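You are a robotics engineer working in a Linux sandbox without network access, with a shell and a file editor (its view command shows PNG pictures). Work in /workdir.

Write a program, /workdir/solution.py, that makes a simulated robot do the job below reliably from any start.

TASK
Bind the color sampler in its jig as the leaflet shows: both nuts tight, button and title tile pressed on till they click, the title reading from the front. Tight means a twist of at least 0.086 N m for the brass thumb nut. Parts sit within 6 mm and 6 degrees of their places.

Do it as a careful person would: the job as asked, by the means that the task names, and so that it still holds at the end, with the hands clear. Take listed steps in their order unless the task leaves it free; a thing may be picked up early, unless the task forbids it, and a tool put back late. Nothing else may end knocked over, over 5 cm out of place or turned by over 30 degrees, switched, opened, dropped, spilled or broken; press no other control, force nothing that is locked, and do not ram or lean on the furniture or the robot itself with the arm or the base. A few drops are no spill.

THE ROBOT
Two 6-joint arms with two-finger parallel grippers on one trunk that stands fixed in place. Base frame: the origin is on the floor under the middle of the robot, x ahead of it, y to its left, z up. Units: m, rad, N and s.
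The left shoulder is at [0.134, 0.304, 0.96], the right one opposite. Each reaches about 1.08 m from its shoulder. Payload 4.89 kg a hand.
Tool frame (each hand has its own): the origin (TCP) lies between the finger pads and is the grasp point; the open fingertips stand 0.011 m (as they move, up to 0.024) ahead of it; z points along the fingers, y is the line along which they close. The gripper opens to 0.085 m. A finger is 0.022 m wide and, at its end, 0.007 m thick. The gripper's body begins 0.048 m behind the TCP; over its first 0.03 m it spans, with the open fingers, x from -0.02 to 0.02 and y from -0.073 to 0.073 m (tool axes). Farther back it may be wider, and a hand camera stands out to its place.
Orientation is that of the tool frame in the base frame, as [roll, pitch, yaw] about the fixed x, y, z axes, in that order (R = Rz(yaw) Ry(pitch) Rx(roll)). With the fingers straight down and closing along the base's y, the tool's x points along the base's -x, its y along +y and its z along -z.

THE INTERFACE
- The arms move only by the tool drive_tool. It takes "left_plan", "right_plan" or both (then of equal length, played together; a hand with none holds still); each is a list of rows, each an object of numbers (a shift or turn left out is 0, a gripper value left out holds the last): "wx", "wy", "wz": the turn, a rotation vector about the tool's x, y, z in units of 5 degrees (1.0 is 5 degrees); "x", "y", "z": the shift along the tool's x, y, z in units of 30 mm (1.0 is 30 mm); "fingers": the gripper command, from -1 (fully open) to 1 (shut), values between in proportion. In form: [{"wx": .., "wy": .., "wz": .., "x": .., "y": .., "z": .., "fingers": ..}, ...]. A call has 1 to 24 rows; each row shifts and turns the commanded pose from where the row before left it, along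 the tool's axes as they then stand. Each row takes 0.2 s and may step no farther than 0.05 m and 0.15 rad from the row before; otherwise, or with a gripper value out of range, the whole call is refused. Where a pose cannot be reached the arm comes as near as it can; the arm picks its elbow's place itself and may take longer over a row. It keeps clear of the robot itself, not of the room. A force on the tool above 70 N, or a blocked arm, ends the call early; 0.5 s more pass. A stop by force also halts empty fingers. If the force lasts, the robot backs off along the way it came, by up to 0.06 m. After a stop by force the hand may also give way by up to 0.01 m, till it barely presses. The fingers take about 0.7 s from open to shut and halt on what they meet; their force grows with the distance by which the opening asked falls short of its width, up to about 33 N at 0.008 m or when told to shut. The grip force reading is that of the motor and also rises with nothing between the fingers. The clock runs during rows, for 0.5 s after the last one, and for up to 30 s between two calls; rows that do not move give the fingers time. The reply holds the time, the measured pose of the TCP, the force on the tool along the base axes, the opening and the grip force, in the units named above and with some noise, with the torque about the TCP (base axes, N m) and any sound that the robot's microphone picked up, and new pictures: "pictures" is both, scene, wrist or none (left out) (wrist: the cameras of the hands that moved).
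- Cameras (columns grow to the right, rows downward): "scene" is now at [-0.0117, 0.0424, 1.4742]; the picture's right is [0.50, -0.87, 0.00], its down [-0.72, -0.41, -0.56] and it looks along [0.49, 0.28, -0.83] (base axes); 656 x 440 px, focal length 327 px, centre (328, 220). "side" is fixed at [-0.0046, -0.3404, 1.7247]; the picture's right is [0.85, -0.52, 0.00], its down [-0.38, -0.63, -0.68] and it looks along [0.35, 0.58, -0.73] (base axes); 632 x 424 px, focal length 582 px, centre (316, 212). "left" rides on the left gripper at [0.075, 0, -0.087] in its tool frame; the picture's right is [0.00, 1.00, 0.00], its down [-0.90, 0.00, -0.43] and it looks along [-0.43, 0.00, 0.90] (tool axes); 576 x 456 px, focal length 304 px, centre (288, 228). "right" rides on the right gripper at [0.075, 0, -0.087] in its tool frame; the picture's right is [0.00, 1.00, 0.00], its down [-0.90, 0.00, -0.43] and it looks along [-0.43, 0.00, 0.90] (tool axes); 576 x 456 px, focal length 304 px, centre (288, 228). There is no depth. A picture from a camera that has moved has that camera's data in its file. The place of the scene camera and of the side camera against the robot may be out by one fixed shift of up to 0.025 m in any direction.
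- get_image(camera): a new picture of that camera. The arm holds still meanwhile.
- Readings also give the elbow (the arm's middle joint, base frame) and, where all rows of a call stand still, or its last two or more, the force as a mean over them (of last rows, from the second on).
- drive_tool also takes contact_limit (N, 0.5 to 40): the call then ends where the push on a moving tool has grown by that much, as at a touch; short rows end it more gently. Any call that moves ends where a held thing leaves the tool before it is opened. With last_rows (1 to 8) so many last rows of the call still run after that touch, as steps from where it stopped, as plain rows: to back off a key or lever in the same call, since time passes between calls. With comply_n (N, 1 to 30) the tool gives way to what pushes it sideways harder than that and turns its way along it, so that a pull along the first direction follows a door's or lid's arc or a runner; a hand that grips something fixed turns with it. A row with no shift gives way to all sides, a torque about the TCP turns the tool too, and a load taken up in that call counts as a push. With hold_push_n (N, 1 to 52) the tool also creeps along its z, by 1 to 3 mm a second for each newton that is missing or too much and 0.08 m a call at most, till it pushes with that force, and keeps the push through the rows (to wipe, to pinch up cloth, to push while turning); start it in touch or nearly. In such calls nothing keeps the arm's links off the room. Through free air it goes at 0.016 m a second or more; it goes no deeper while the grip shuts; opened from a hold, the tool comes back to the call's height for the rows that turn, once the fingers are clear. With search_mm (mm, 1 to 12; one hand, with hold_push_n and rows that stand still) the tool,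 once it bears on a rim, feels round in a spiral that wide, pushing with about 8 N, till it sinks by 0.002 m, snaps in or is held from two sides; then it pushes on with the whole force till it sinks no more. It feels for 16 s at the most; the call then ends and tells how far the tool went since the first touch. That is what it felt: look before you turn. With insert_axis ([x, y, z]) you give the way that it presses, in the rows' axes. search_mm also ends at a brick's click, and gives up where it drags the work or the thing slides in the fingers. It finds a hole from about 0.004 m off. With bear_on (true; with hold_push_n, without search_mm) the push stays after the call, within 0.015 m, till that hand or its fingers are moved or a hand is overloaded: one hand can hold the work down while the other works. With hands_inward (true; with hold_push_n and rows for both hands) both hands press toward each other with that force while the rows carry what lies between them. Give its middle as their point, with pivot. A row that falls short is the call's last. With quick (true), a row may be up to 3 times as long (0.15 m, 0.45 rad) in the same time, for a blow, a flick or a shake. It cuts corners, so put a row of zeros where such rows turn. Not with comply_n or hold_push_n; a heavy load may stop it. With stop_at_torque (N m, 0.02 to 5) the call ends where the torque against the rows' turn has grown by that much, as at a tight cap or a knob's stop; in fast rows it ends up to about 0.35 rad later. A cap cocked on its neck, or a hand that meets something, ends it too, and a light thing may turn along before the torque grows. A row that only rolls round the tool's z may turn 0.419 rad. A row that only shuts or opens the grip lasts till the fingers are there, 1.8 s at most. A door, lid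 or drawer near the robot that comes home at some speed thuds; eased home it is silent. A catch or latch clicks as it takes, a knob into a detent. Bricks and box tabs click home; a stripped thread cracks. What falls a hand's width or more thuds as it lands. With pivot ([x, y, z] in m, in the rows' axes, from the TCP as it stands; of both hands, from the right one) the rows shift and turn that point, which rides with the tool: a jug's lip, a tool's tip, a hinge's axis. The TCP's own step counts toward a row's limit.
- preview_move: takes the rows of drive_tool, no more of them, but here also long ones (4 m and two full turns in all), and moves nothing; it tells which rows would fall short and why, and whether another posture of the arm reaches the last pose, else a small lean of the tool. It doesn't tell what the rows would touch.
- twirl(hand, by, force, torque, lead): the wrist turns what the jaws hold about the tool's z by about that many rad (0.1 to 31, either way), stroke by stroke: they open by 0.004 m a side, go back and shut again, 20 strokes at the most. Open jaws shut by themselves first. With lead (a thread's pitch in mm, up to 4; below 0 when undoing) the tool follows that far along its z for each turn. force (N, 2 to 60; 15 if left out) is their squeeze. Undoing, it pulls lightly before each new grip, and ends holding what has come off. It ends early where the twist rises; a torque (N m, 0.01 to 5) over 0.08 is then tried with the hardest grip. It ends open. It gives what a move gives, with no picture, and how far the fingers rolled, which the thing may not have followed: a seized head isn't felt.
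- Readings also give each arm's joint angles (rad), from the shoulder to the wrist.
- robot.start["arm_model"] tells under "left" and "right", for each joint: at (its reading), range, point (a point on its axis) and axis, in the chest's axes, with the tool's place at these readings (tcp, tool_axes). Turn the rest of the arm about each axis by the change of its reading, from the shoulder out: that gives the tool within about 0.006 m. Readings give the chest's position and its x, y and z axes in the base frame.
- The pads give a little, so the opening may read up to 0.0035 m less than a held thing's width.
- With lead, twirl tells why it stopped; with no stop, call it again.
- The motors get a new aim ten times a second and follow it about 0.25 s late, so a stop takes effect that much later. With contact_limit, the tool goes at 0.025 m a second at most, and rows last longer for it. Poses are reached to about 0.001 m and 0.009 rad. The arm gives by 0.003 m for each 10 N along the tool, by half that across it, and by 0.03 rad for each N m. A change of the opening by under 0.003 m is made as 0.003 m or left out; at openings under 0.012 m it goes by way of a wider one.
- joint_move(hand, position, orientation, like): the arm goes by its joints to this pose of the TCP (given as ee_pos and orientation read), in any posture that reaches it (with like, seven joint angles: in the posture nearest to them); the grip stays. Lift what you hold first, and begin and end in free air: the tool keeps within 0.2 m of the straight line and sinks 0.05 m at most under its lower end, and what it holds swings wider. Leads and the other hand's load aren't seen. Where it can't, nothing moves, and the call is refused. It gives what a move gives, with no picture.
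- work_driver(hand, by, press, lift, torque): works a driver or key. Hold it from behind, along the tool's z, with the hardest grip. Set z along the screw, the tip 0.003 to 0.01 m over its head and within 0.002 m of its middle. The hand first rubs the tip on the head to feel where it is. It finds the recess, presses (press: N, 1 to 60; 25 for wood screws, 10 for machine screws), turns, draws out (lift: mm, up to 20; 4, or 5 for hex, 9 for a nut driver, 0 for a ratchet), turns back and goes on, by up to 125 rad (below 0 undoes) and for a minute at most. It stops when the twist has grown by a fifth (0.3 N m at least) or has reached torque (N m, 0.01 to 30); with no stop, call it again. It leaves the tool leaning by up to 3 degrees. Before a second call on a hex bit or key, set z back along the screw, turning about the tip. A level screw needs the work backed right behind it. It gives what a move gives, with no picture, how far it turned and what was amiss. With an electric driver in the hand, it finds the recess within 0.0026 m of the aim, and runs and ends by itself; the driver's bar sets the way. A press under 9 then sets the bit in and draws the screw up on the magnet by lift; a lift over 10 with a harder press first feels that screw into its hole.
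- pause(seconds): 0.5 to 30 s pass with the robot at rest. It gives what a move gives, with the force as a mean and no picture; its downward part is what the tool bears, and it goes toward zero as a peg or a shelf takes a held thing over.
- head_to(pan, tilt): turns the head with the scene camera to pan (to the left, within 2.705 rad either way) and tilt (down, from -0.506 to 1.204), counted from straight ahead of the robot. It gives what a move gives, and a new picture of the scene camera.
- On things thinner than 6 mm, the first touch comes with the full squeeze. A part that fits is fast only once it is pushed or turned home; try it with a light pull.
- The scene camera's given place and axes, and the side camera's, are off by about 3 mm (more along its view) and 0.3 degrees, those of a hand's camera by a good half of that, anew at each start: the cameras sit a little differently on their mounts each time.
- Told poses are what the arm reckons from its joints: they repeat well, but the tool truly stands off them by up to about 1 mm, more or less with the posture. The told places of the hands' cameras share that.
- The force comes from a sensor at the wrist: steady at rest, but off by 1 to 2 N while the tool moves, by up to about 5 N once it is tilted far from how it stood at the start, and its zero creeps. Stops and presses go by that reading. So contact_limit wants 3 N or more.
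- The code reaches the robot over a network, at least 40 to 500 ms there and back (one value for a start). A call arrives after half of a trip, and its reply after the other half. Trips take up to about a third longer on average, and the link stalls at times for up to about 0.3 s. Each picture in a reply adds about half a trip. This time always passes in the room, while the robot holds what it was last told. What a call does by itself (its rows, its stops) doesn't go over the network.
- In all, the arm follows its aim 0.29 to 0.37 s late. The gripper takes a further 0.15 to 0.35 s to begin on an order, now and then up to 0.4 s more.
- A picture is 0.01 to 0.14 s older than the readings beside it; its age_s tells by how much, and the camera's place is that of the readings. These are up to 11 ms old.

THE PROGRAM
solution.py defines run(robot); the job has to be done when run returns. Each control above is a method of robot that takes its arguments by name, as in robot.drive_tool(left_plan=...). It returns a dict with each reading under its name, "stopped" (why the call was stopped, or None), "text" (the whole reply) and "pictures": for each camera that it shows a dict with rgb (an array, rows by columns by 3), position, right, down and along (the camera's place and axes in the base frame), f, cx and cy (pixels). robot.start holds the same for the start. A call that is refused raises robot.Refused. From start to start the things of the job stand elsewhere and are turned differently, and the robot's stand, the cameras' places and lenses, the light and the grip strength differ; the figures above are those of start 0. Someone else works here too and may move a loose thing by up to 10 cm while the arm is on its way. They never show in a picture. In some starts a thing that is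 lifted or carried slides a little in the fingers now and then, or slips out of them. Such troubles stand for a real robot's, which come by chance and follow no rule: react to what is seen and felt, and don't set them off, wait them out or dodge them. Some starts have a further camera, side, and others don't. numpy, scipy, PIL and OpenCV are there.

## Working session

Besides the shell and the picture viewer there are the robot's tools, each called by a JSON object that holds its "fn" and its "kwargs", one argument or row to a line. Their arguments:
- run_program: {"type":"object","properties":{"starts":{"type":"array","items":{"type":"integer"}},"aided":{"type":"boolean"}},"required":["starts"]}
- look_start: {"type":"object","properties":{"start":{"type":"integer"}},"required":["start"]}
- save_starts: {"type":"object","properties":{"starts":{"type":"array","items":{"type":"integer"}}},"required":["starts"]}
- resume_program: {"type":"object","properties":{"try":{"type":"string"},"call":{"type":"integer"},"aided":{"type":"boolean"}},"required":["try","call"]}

Start 0 reads:
t: 0.0
left_ee_pos: [0.5212, 0.5545, 1.0088]
left_orientation: [3.142, 0.0, -3.14]
left_force: [0.0, 0.0, 0.0]
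left_ft_torque: [0.0, 0.0, 0.0]
left_gripper_width: 0.0853
left_finger_force: 0.1
left_joint angles: [-0.567, -0.016, 0.0, 1.937, 1.92, 1.571, -0.565]
left_elbow: [0.0578, 0.41, 1.3851]
right_ee_pos: [0.3639, -0.3929, 0.9642]
right_orientation: [-3.142, 0.0, 3.141]
right_force: [0.0, 0.0, 0.0]
right_ft_torque: [0.0, 0.0, 0.0]
right_gripper_width: 0.0853
right_finger_force: 0.1
right_joint angles: [-0.367, -0.478, 0.0, 2.389, 1.911, 1.571, -0.367]
right_elbow: [-0.1199, -0.3439, 1.337]
chest position: [0.0, -0.0, 0.96]
chest axes: [[1.0, 0.0, 0.0], [0.0, 1.0, 0.0], [0.0, 0.0, 1.0]]
head pan, tilt: [0.52, 0.97]
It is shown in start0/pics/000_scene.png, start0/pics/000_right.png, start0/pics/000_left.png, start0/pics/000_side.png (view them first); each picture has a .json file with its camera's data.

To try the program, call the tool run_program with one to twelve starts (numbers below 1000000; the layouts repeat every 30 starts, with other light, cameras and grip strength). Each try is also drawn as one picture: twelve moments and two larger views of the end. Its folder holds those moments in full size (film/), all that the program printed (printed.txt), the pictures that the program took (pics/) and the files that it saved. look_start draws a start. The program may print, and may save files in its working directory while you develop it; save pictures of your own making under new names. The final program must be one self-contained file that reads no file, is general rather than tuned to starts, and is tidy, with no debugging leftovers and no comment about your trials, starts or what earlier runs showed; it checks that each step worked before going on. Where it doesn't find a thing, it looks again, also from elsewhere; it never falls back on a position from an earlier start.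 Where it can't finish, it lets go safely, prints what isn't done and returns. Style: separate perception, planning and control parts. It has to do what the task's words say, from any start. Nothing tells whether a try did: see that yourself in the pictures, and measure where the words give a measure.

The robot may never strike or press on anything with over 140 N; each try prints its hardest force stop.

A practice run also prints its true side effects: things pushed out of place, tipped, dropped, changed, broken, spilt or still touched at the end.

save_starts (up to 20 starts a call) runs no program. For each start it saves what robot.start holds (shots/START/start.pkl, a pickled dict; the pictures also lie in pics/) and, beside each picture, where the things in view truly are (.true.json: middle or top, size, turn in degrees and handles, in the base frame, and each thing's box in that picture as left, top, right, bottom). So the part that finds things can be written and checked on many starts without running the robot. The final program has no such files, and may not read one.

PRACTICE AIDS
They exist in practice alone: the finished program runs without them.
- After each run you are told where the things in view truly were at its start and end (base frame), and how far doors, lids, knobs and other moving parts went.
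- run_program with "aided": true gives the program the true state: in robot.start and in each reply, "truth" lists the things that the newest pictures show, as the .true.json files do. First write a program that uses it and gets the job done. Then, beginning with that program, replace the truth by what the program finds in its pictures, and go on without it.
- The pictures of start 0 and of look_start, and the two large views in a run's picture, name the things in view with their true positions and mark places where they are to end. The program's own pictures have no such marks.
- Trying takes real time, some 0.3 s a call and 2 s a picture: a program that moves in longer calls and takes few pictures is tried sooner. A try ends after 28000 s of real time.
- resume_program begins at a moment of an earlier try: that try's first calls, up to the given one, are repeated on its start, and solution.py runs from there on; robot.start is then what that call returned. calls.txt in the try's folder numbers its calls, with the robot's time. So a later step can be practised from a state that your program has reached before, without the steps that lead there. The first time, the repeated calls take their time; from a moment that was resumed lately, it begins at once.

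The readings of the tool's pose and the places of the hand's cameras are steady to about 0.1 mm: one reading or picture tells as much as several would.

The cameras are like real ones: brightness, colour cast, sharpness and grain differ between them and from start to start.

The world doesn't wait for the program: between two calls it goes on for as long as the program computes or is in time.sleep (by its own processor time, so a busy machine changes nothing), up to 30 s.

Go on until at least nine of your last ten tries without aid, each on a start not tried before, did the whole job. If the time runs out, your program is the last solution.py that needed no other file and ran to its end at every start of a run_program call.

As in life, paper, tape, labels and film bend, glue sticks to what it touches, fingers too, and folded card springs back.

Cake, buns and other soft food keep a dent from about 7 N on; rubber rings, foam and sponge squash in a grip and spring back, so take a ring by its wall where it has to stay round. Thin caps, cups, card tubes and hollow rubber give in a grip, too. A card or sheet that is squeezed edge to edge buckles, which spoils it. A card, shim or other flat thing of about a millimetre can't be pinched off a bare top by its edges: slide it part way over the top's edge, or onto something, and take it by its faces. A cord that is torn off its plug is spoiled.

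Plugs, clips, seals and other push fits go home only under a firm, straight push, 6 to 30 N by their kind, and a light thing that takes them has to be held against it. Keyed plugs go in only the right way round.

```bash
cd /workdir; ls -laR . | head -60; nproc; free -g; python3 -V
```

```text
.:
total 16
drwxr-xr-x  4 agent agent 4096 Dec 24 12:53 .
drwxr-xr-x 22 root  root  4096 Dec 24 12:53 ..
drwxr-xr-x  2 agent agent 4096 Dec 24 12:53 pics
drwxr-xr-x  3 agent agent 4096 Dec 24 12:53 start0

./pics:
total 8
drwxr-xr-x 2 agent agent 4096 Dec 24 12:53 .
drwxr-xr-x 4 agent agent 4096 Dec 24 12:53 ..

./start0:
total 12
drwxr-xr-x 3 agent agent 4096 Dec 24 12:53 .
drwxr-xr-x 4 agent agent 4096 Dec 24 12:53 ..
drwxr-xr-x 2 agent agent 4096 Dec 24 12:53 pics

./start0/pics:
total 1692
drwxr-xr-x 2 agent agent   4096 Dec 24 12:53 .
drwxr-xr-x 3 agent agent   4096 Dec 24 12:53 ..
-rw-r--r-- 1 agent agent    194 Jan  1  1970 000_left.json
-rw-r--r-- 1 agent agent 427049 Jan  1  1970 000_left.png
-rw-r--r-- 1 agent agent    194 Jan  1  1970 000_right.json
-rw-r--r-- 1 agent agent 373827 Jan  1  1970 000_right.png
-rw-r--r-- 1 agent agent    198 Jan  1  1970 000_scene.json
-rw-r--r-- 1 agent agent 406872 Jan  1  1970 000_scene.png
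-rw-r--r-- 1 agent agent    197 Jan  1  1970 000_side.json
-rw-r--r-- 1 agent agent 487580 Jan  1  1970 000_side.png
2
               total        used        free      shared  buff/cache   available
Mem:               3           0           3           0           0           3
Swap:              0           0           0
Python 3.13.15
```

View /workdir/start0/pics/000_scene.png

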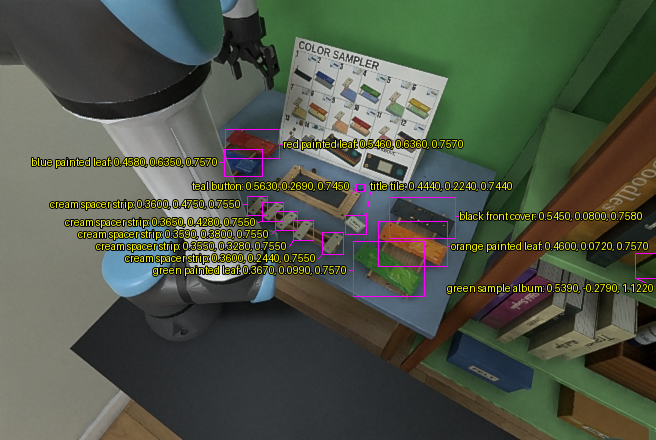

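View /workdir/start0/pics/000_right.png

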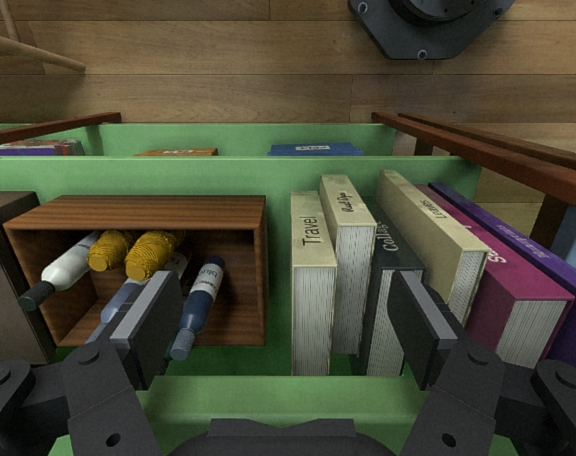

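View /workdir/start0/pics/000_left.png

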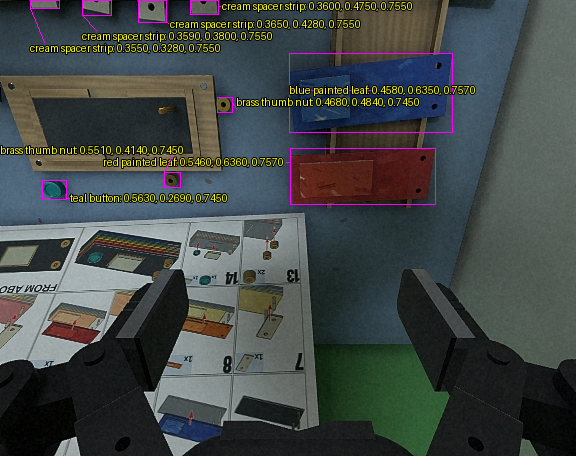

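View /workdir/start0/pics/000_side.png

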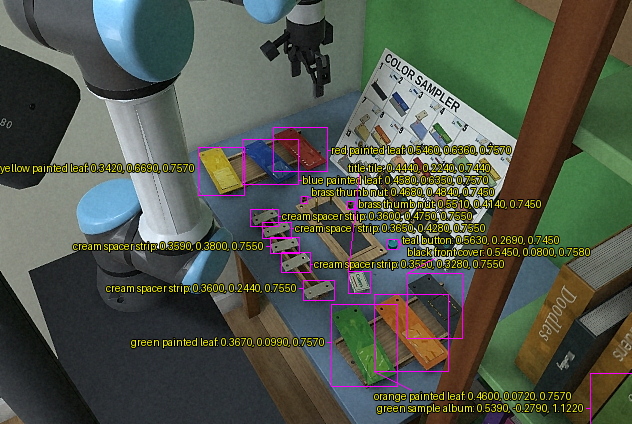

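{"fn": "save_starts", "kwargs": {
  "starts": [0,1,2,3,4,5,6,7,8,9,10,11,12,13,14,15,16,17,18,19]
}}

```text
shots/0: start.pkl, pics/000_scene.true.json, pics/000_right.true.json, pics/000_left.true.json, pics/000_side.true.json
shots/1: start.pkl, pics/000_scene.true.json, pics/000_right.true.json, pics/000_left.true.json, pics/000_side.true.json
shots/2: start.pkl, pics/000_scene.true.json, pics/000_right.true.json, pics/000_left.true.json, pics/000_side.true.json
shots/3: start.pkl, pics/000_scene.true.json, pics/000_right.true.json, pics/000_left.true.json, pics/000_side.true.json
shots/4: start.pkl, pics/000_scene.true.json, pics/000_right.true.json, pics/000_left.true.json, pics/000_side.true.json
shots/5: start.pkl, pics/000_scene.true.json, pics/000_right.true.json, pics/000_left.true.json, pics/000_side.true.json
shots/6: start.pkl, pics/000_scene.true.json, pics/000_right.true.json, pics/000_left.true.json, pics/000_side.true.json
shots/7: start.pkl, pics/000_scene.true.json, pics/000_right.true.json, pics/000_left.true.json, pics/000_side.true.json
shots/8: start.pkl, pics/000_scene.true.json, pics/000_right.true.json, pics/000_left.true.json, pics/000_side.true.json
shots/9: start.pkl, pics/000_scene.true.json, pics/000_right.true.json, pics/000_left.true.json, pics/000_side.true.json
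shots/10: start.pkl, pics/000_scene.true.json, pics/000_right.true.json, pics/000_left.true.json, pics/000_side.true.json
shots/11: start.pkl, pics/000_scene.true.json, pics/000_right.true.json, pics/000_left.true.json, pics/000_side.true.json
shots/12: start.pkl, pics/000_scene.true.json, pics/000_right.true.json, pics/000_left.true.json, pics/000_side.true.json
shots/13: start.pkl, pics/000_scene.true.json, pics/000_right.true.json, pics/000_left.true.json, pics/000_side.true.json
shots/14: start.pkl, pics/000_scene.true.json, pics/000_right.true.json, pics/000_left.true.json, pics/000_side.true.json
shots/15: start.pkl, pics/000_scene.true.json, pics/000_right.true.json, pics/000_left.true.json, pics/000_side.true.json
shots/16: start.pkl, pics/000_scene.true.json, pics/000_right.true.json, pics/000_left.true.json, pics/000_side.true.json
shots/17: start.pkl, pics/000_scene.true.json, pics/000_right.true.json, pics/000_left.true.json, pics/000_side.true.json
shots/18: start.pkl, pics/000_scene.true.json, pics/000_right.true.json, pics/000_left.true.json, pics/000_side.true.json
shots/19: start.pkl, pics/000_scene.true.json, pics/000_right.true.json, pics/000_left.true.json, pics/000_side.true.json
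```

```bash
cd /workdir; cat start0/pics/*.json; ls shots shots/0 shots/0/pics; pip list 2>/dev/null
```

```text
{"position": [0.4452, 0.5547, 1.0948], "right": [-0.0025, 1.0, 0.0005], "down": [0.9025, 0.002, 0.4307], "along": [0.4307, 0.0015, -0.9025], "f": 303.5, "cx": 288.0, "cy": 228.0, "age_s": 0.022}{"position": [0.2887, -0.3928, 1.0513], "right": [-0.0014, 1.0, 0.0001], "down": [0.9023, 0.0012, 0.431], "along": [0.431, 0.0007, -0.9023], "f": 303.5, "cx": 288.0, "cy": 228.0, "age_s": 0.046}{"position": [-0.0117, 0.0424, 1.4742], "right": [0.4965, -0.868, 0.0], "down": [-0.7165, -0.4098, -0.5645], "along": [0.4901, 0.2803, -0.8254], "f": 327.1, "cx": 328.0, "cy": 220.0, "age_s": 0.036}{"position": [-0.0046, -0.3404, 1.7247], "right": [0.854, -0.5203, 0.0], "down": [-0.3814, -0.6259, -0.6803], "along": [0.354, 0.5809, -0.733], "f": 582.5, "cx": 316.0, "cy": 212.0, "age_s": 0.115}shots:
0
1
10
11
12
13
14
15
16
17
18
19
2
3
4
5
6
7
8
9

shots/0:
pics
start.pkl

shots/0/pics:
000_left.json
000_left.png
000_left.true.json
000_right.json
000_right.png
000_right.true.json
000_scene.json
000_scene.png
000_scene.true.json
000_side.json
000_side.png
000_side.true.json
```

{"fn": "save_starts", "kwargs": {
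  "starts": [20,21,22,23,24,25,26,27,28,29]
}}

```text
shots/20: start.pkl, pics/000_scene.true.json, pics/000_right.true.json, pics/000_left.true.json, pics/000_side.true.json
shots/21: start.pkl, pics/000_scene.true.json, pics/000_right.true.json, pics/000_left.true.json, pics/000_side.true.json
shots/22: start.pkl, pics/000_scene.true.json, pics/000_right.true.json, pics/000_left.true.json, pics/000_side.true.json
shots/23: start.pkl, pics/000_scene.true.json, pics/000_right.true.json, pics/000_left.true.json, pics/000_side.true.json
shots/24: start.pkl, pics/000_scene.true.json, pics/000_right.true.json, pics/000_left.true.json, pics/000_side.true.json
shots/25: start.pkl, pics/000_scene.true.json, pics/000_right.true.json, pics/000_left.true.json, pics/000_side.true.json
shots/26: start.pkl, pics/000_scene.true.json, pics/000_right.true.json, pics/000_left.true.json, pics/000_side.true.json
shots/27: start.pkl, pics/000_scene.true.json, pics/000_right.true.json, pics/000_left.true.json, pics/000_side.true.json
shots/28: start.pkl, pics/000_scene.true.json, pics/000_right.true.json, pics/000_left.true.json, pics/000_side.true.json
shots/29: start.pkl, pics/000_scene.true.json, pics/000_right.true.json, pics/000_left.true.json, pics/000_side.true.json
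```

```bash
cd /workdir; cat shots/0/pics/000_side.true.json; echo; cat shots/0/pics/000_left.true.json; python3 -c "
import pickle
d=pickle.load(open('shots/0/start.pkl','rb'))
for k,v in d.items():
    if k=='pictures':
        for c,p in v.items(): print(c,{a:(b if a!='rgb' else b.shape) for a,b in p.items()})
    else: print(k,':',v)
"; python3 -c "
import numpy,scipy,cv2,PIL
print(numpy.__version__,scipy.__version__,cv2.__version__,PIL.__version__)
import matplotlib"
```

```text
{"time_s": 0.0, "things": [{"name": "blue painted leaf", "centre": [0.458, 0.635, 0.757], "size": [0.16, 0.058, 0.006], "yaw": -84.0, "tilt": 0, "foot_top_z": [0.754, 0.76], "box": [242, 139, 298, 184]}, {"name": "cream spacer strip", "centre": [0.36, 0.475, 0.755], "size": [0.024, 0.058, 0.003], "yaw": -90.0, "tilt": 0, "foot_top_z": [0.754, 0.757], "box": [250, 209, 278, 226]}, {"name": "green painted leaf", "centre": [0.367, 0.099, 0.757], "size": [0.16, 0.058, 0.006], "yaw": -98.0, "tilt": 0, "foot_top_z": [0.754, 0.76], "box": [331, 304, 397, 386]}, {"name": "cream spacer strip", "centre": [0.365, 0.428, 0.755], "size": [0.024, 0.058, 0.003], "yaw": -96.0, "tilt": 0, "foot_top_z": [0.754, 0.757], "box": [262, 222, 291, 238]}, {"name": "yellow painted leaf", "centre": [0.342, 0.669, 0.757], "size": [0.16, 0.058, 0.006], "yaw": -95.0, "tilt": 0, "foot_top_z": [0.754, 0.76], "box": [198, 147, 244, 195]}, {"name": "cream spacer strip", "centre": [0.359, 0.38, 0.755], "size": [0.024, 0.058, 0.003], "yaw": -101.0, "tilt": 0, "foot_top_z": [0.754, 0.757], "box": [270, 237, 299, 253]}, {"name": "orange painted leaf", "centre": [0.46, 0.072, 0.757], "size": [0.16, 0.058, 0.006], "yaw": -89.0, "tilt": 0, "foot_top_z": [0.754, 0.76], "box": [374, 294, 448, 371]}, {"name": "cream spacer strip", "centre":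 [0.355, 0.328, 0.755], "size": [0.024, 0.058, 0.003], "yaw": -90.0, "tilt": 0, "foot_top_z": [0.754, 0.757], "box": [281, 252, 310, 272]}, {"name": "red painted leaf", "centre": [0.546, 0.636, 0.757], "size": [0.16, 0.058, 0.006], "yaw": -87.0, "tilt": 0, "foot_top_z": [0.754, 0.76], "box": [273, 127, 327, 171]}, {"name": "cream spacer strip", "centre": [0.36, 0.244, 0.755], "size": [0.024, 0.058, 0.003], "yaw": -95.0, "tilt": 0, "foot_top_z": [0.754, 0.757], "box": [303, 280, 334, 300]}, {"name": "black front cover", "centre": [0.545, 0.08, 0.758], "size": [0.16, 0.058, 0.009], "yaw": -90.0, "tilt": 0, "foot_top_z": [0.754, 0.763], "box": [407, 273, 462, 338]}, {"name": "brass thumb nut", "centre": [0.551, 0.414, 0.745], "size": [0.014, 0.014, 0.011], "yaw": -12.0, "tilt": 0, "foot_top_z": [0.74, 0.751], "box": [347, 201, 354, 209]}, {"name": "brass thumb nut", "centre": [0.468, 0.484, 0.745], "size": [0.014, 0.014, 0.011], "yaw": -88.0, "tilt": 0, "foot_top_z": [0.74, 0.751], "box": [301, 196, 307, 203]}, {"name": "title tile", "centre": [0.444, 0.224, 0.744], "size": [0.046, 0.032, 0.008], "yaw": -106.0, "tilt": 0, "foot_top_z": [0.74, 0.748], "box": [348, 271, 370, 293]}, {"name": "teal button", "centre": [0.563, 0.269, 0.745], "size": [0.022, 0.022, 0.01], "yaw": -103.0, "tilt": 0, "foot_top_z": [0.74, 0.749], "box": [387, 239, 398, 249]}, {"name": "green sample album", "centre": [0.539, -0.279, 1.122], "size": [0.043, 0.208, 0.271], "yaw": -90.0, "tilt": 0, "foot_top_z": [0.987, 1.258], "box": [590, 373, 632, 424]}]}
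{"time_s": 0.0, "things": [{"name": "blue painted leaf", "centre": [0.458, 0.635, 0.757], "size": [0.16, 0.058, 0.006], "yaw": -84.0, "tilt": 0, "foot_top_z": [0.754, 0.76], "box": [289, 53, 452, 132]}, {"name": "cream spacer strip", "centre": [0.36, 0.475, 0.755], "size": [0.024, 0.058, 0.003], "yaw": -90.0, "tilt": 0, "foot_top_z": [0.754, 0.757], "box": [190, 0, 218, 14]}, {"name": "green painted leaf", "centre": [0.367, 0.099, 0.757], "size": [0.16, 0.058, 0.006], "yaw": -98.0, "tilt": 0, "foot_top_z": [0.754, 0.76]}, {"name": "cream spacer strip", "centre": [0.365, 0.428, 0.755], "size": [0.024, 0.058, 0.003], "yaw": -96.0, "tilt": 0, "foot_top_z": [0.754, 0.757], "box": [138, 0, 166, 22]}, {"name": "yellow painted leaf", "centre": [0.342, 0.669, 0.757], "size": [0.16, 0.058, 0.006], "yaw": -95.0, "tilt": 0, "foot_top_z": [0.754, 0.76]}, {"name": "cream spacer strip", "centre": [0.359, 0.38, 0.755], "size": [0.024, 0.058, 0.003], "yaw": -101.0, "tilt": 0, "foot_top_z": [0.754, 0.757], "box": [82, 0, 111, 15]}, {"name": "orange painted leaf", "centre": [0.46, 0.072, 0.757], "size": [0.16, 0.058, 0.006], "yaw": -89.0, "tilt": 0, "foot_top_z": [0.754, 0.76]}, {"name": "cream spacer strip", "centre": [0.355, 0.328, 0.755], "size": [0.024, 0.058, 0.003], "yaw": -90.0, "tilt": 0, "foot_top_z": [0.754, 0.757], "box": [30, 0, 59, 8]}, {"name": "red painted leaf", "centre": [0.546, 0.636, 0.757], "size": [0.16, 0.058, 0.006], "yaw": -87.0, "tilt": 0, "foot_top_z": [0.754, 0.76], "box": [290, 148, 435, 204]}, {"name": "cream spacer strip", "centre": [0.36, 0.244, 0.755], "size": [0.024, 0.058, 0.003], "yaw": -95.0, "tilt": 0, "foot_top_z": [0.754, 0.757]}, {"name": "black front cover", "centre": [0.545, 0.08, 0.758], "size": [0.16, 0.058, 0.009], "yaw": -90.0, "tilt": 0, "foot_top_z":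 [0.754, 0.763]}, {"name": "brass thumb nut", "centre": [0.551, 0.414, 0.745], "size": [0.014, 0.014, 0.011], "yaw": -12.0, "tilt": 0, "foot_top_z": [0.74, 0.751], "box": [164, 172, 180, 187]}, {"name": "brass thumb nut", "centre": [0.468, 0.484, 0.745], "size": [0.014, 0.014, 0.011], "yaw": -88.0, "tilt": 0, "foot_top_z": [0.74, 0.751], "box": [217, 97, 232, 112]}, {"name": "title tile", "centre": [0.444, 0.224, 0.744], "size": [0.046, 0.032, 0.008], "yaw": -106.0, "tilt": 0, "foot_top_z": [0.74, 0.748]}, {"name": "teal button", "centre": [0.563, 0.269, 0.745], "size": [0.022, 0.022, 0.01], "yaw": -103.0, "tilt": 0, "foot_top_z": [0.74, 0.749], "box": [42, 180, 66, 199]}, {"name": "green sample album", "centre": [0.539, -0.279, 1.122], "size": [0.043, 0.208, 0.271], "yaw": -90.0, "tilt": 0, "foot_top_z": [0.987, 1.258]}]}stopped : None
text : t: 0.0
left_ee_pos: [0.5212, 0.5545, 1.0088]
left_orientation: [3.142, 0.0, -3.14]
left_force: [0.0, 0.0, 0.0]
left_ft_torque: [0.0, 0.0, 0.0]
left_gripper_width: 0.0853
left_finger_force: 0.1
left_joint angles: [-0.567, -0.016, 0.0, 1.937, 1.92, 1.571, -0.565]
left_elbow: [0.0578, 0.41, 1.3851]
right_ee_pos: [0.3639, -0.3929, 0.9642]
right_orientation: [-3.142, 0.0, 3.141]
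right_force: [0.0, 0.0, 0.0]
right_ft_torque: [0.0, 0.0, 0.0]
right_gripper_width: 0.0853
right_finger_force: 0.1
right_joint angles: [-0.367, -0.478, 0.0, 2.389, 1.911, 1.571, -0.367]
right_elbow: [-0.1199, -0.3439, 1.337]
chest position: [0.0, -0.0, 0.96]
chest axes: [[1.0, 0.0, 0.0], [0.0, 1.0, 0.0], [0.0, 0.0, 1.0]]
head pan, tilt: [0.52, 0.97]
t : 0.0
left_ee_pos : [0.5212, 0.5545, 1.0088]
left_orientation : [3.142, 0.0, -3.14]
left_force : [0.0, 0.0, 0.0]
left_ft_torque : [0.0, 0.0, 0.0]
left_gripper_width : 0.0853
left_finger_force : 0.1
left_joint angles : [-0.567, -0.016, 0.0, 1.937, 1.92, 1.571, -0.565]
left_elbow : [0.0578, 0.41, 1.3851]
right_ee_pos : [0.3639, -0.3929, 0.9642]
right_orientation : [-3.142, 0.0, 3.141]
right_force : [0.0, 0.0, 0.0]
right_ft_torque : [0.0, 0.0, 0.0]
right_gripper_width : 0.0853
right_finger_force : 0.1
right_joint angles : [-0.367, -0.478, 0.0, 2.389, 1.911, 1.571, -0.367]
right_elbow : [-0.1199, -0.3439, 1.337]
chest position : [0.0, -0.0, 0.96]
chest axes : [[1.0, 0.0, 0.0], [0.0, 1.0, 0.0], [0.0, 0.0, 1.0]]
head pan, tilt : [0.52, 0.97]
scene {'position': array([-0.0117,  0.0424,  1.4742]), 'right': array([ 0.4965, -0.868 ,  0.    ]), 'down': array([-0.7165, -0.4098, -0.5645]), 'along': array([ 0.4901,  0.2803, -0.8254]), 'f': 327.1, 'cx': 328.0, 'cy': 220.0, 'age_s': 0.036, 'rgb': (440, 656, 3)}
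right {'position': array([ 0.2887, -0.3928,  1.0513]), 'right': array([-1.4e-03,  1.0e+00,  1.0e-04]), 'down': array([0.9023, 0.0012, 0.431 ]), 'along': array([ 4.310e-01,  7.000e-04, -9.023e-01]), 'f': 303.5, 'cx': 288.0, 'cy': 228.0, 'age_s': 0.046, 'rgb': (456, 576, 3)}
left {'position': array([0.4452, 0.5547, 1.0948]), 'right': array([-2.5e-03,  1.0e+00,  5.0e-04]), 'down': array([0.9025, 0.002 , 0.4307]), 'along': array([ 0.4307,  0.0015, -0.9025]), 'f': 303.5, 'cx': 288.0, 'cy': 228.0, 'age_s': 0.022, 'rgb': (456, 576, 3)}
side {'position': array([-0.0046, -0.3404,  1.7247]), 'right': array([ 0.854 , -0.5203,  0.    ]), 'down': array([-0.3814, -0.6259, -0.6803]), 'along': array([ 0.354 ,  0.5809, -0.733 ]), 'f': 582.5, 'cx': 316.0, 'cy': 212.0, 'age_s': 0.115, 'rgb': (424, 632, 3)}
arm_model : {'left': {'at': [-0.56636, -0.01658, 0.0, 1.93697, 1.92056, 1.57097, -0.56549], 'range': [[-2.96706, 2.96706], [-1.65806, 1.95477], [0.0, 0.0], [0.03491, 2.86234], [-1.15192, 4.76475], [-2.96706, 2.96706], [-3.05433, 3.05433]], 'point': [[0.06, 0.42, 0.0], [0.1341, 0.3035, 0.0], [0.1341, 0.3035, 0.0], [0.0578, 0.4103, 0.4249], [0.3686, 0.6079, 0.2907], [0.4367, 0.5008, 0.2907], [0.5211, 0.5544, 0.1907]], 'axis': [[0.0, 0.0, -1.0], [-0.5366, 0.8439, 0.0], [0.0, 0.0, 0.0], [-0.5366, 0.8439, 0.0], [0.5366, -0.8439, 0.0], [0.8439, 0.5366, 0.0002], [0.0, -0.0003, 1.0]], 'slides': [False, False, False, False, False, False, False], 'tcp': [0.5211, 0.5545, 0.0486], 'tool_axes': [[-1.0, -0.0009, 0.0], [-0.0009, 1.0, 0.0003], [0.0, 0.0003, -1.0]]}, 'right': {'at': [-0.366, -0.47805, 0.0, 2.38953, 1.91166, 1.5708, -0.36582], 'range': [[-2.96706, 2.96706], [-1.65806, 1.95477], [0.0, 0.0], [0.03491, 2.86234], [-1.15192, 4.76475], [-2.96706, 2.96706], [-3.05433, 3.05433]], 'point': [[0.06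, -0.42, 0.0], [0.1094, -0.2911, 0.0], [0.1094, -0.2911, 0.0], [-0.12, -0.3435, 0.3774], [0.225, -0.4757, 0.2464], [0.2704, -0.3571, 0.2464], [0.3638, -0.3929, 0.1464]], 'axis': [[0.0, 0.0, 1.0], [0.3578, 0.9338, 0.0], [0.0, 0.0, 0.0], [0.3578, 0.9338, 0.0], [-0.3578, -0.9338, 0.0], [-0.9338, 0.3578, -0.0002], [0.0002, 0.0, -1.0]], 'slides': [False, False, False, False, False, False, False], 'tcp': [0.3638, -0.3929, 0.0044], 'tool_axes': [[-1.0, 0.0, -0.0002], [0.0, 1.0, 0.0], [0.0002, 0.0, -1.0]]}}
2.3.5 1.16.1 4.12.0 12.3.0Traceback (most recent call last):
  File "<string>", line 4, in <module>
    import matplotlib
ModuleNotFoundError: No module named 'matplotlib'
```

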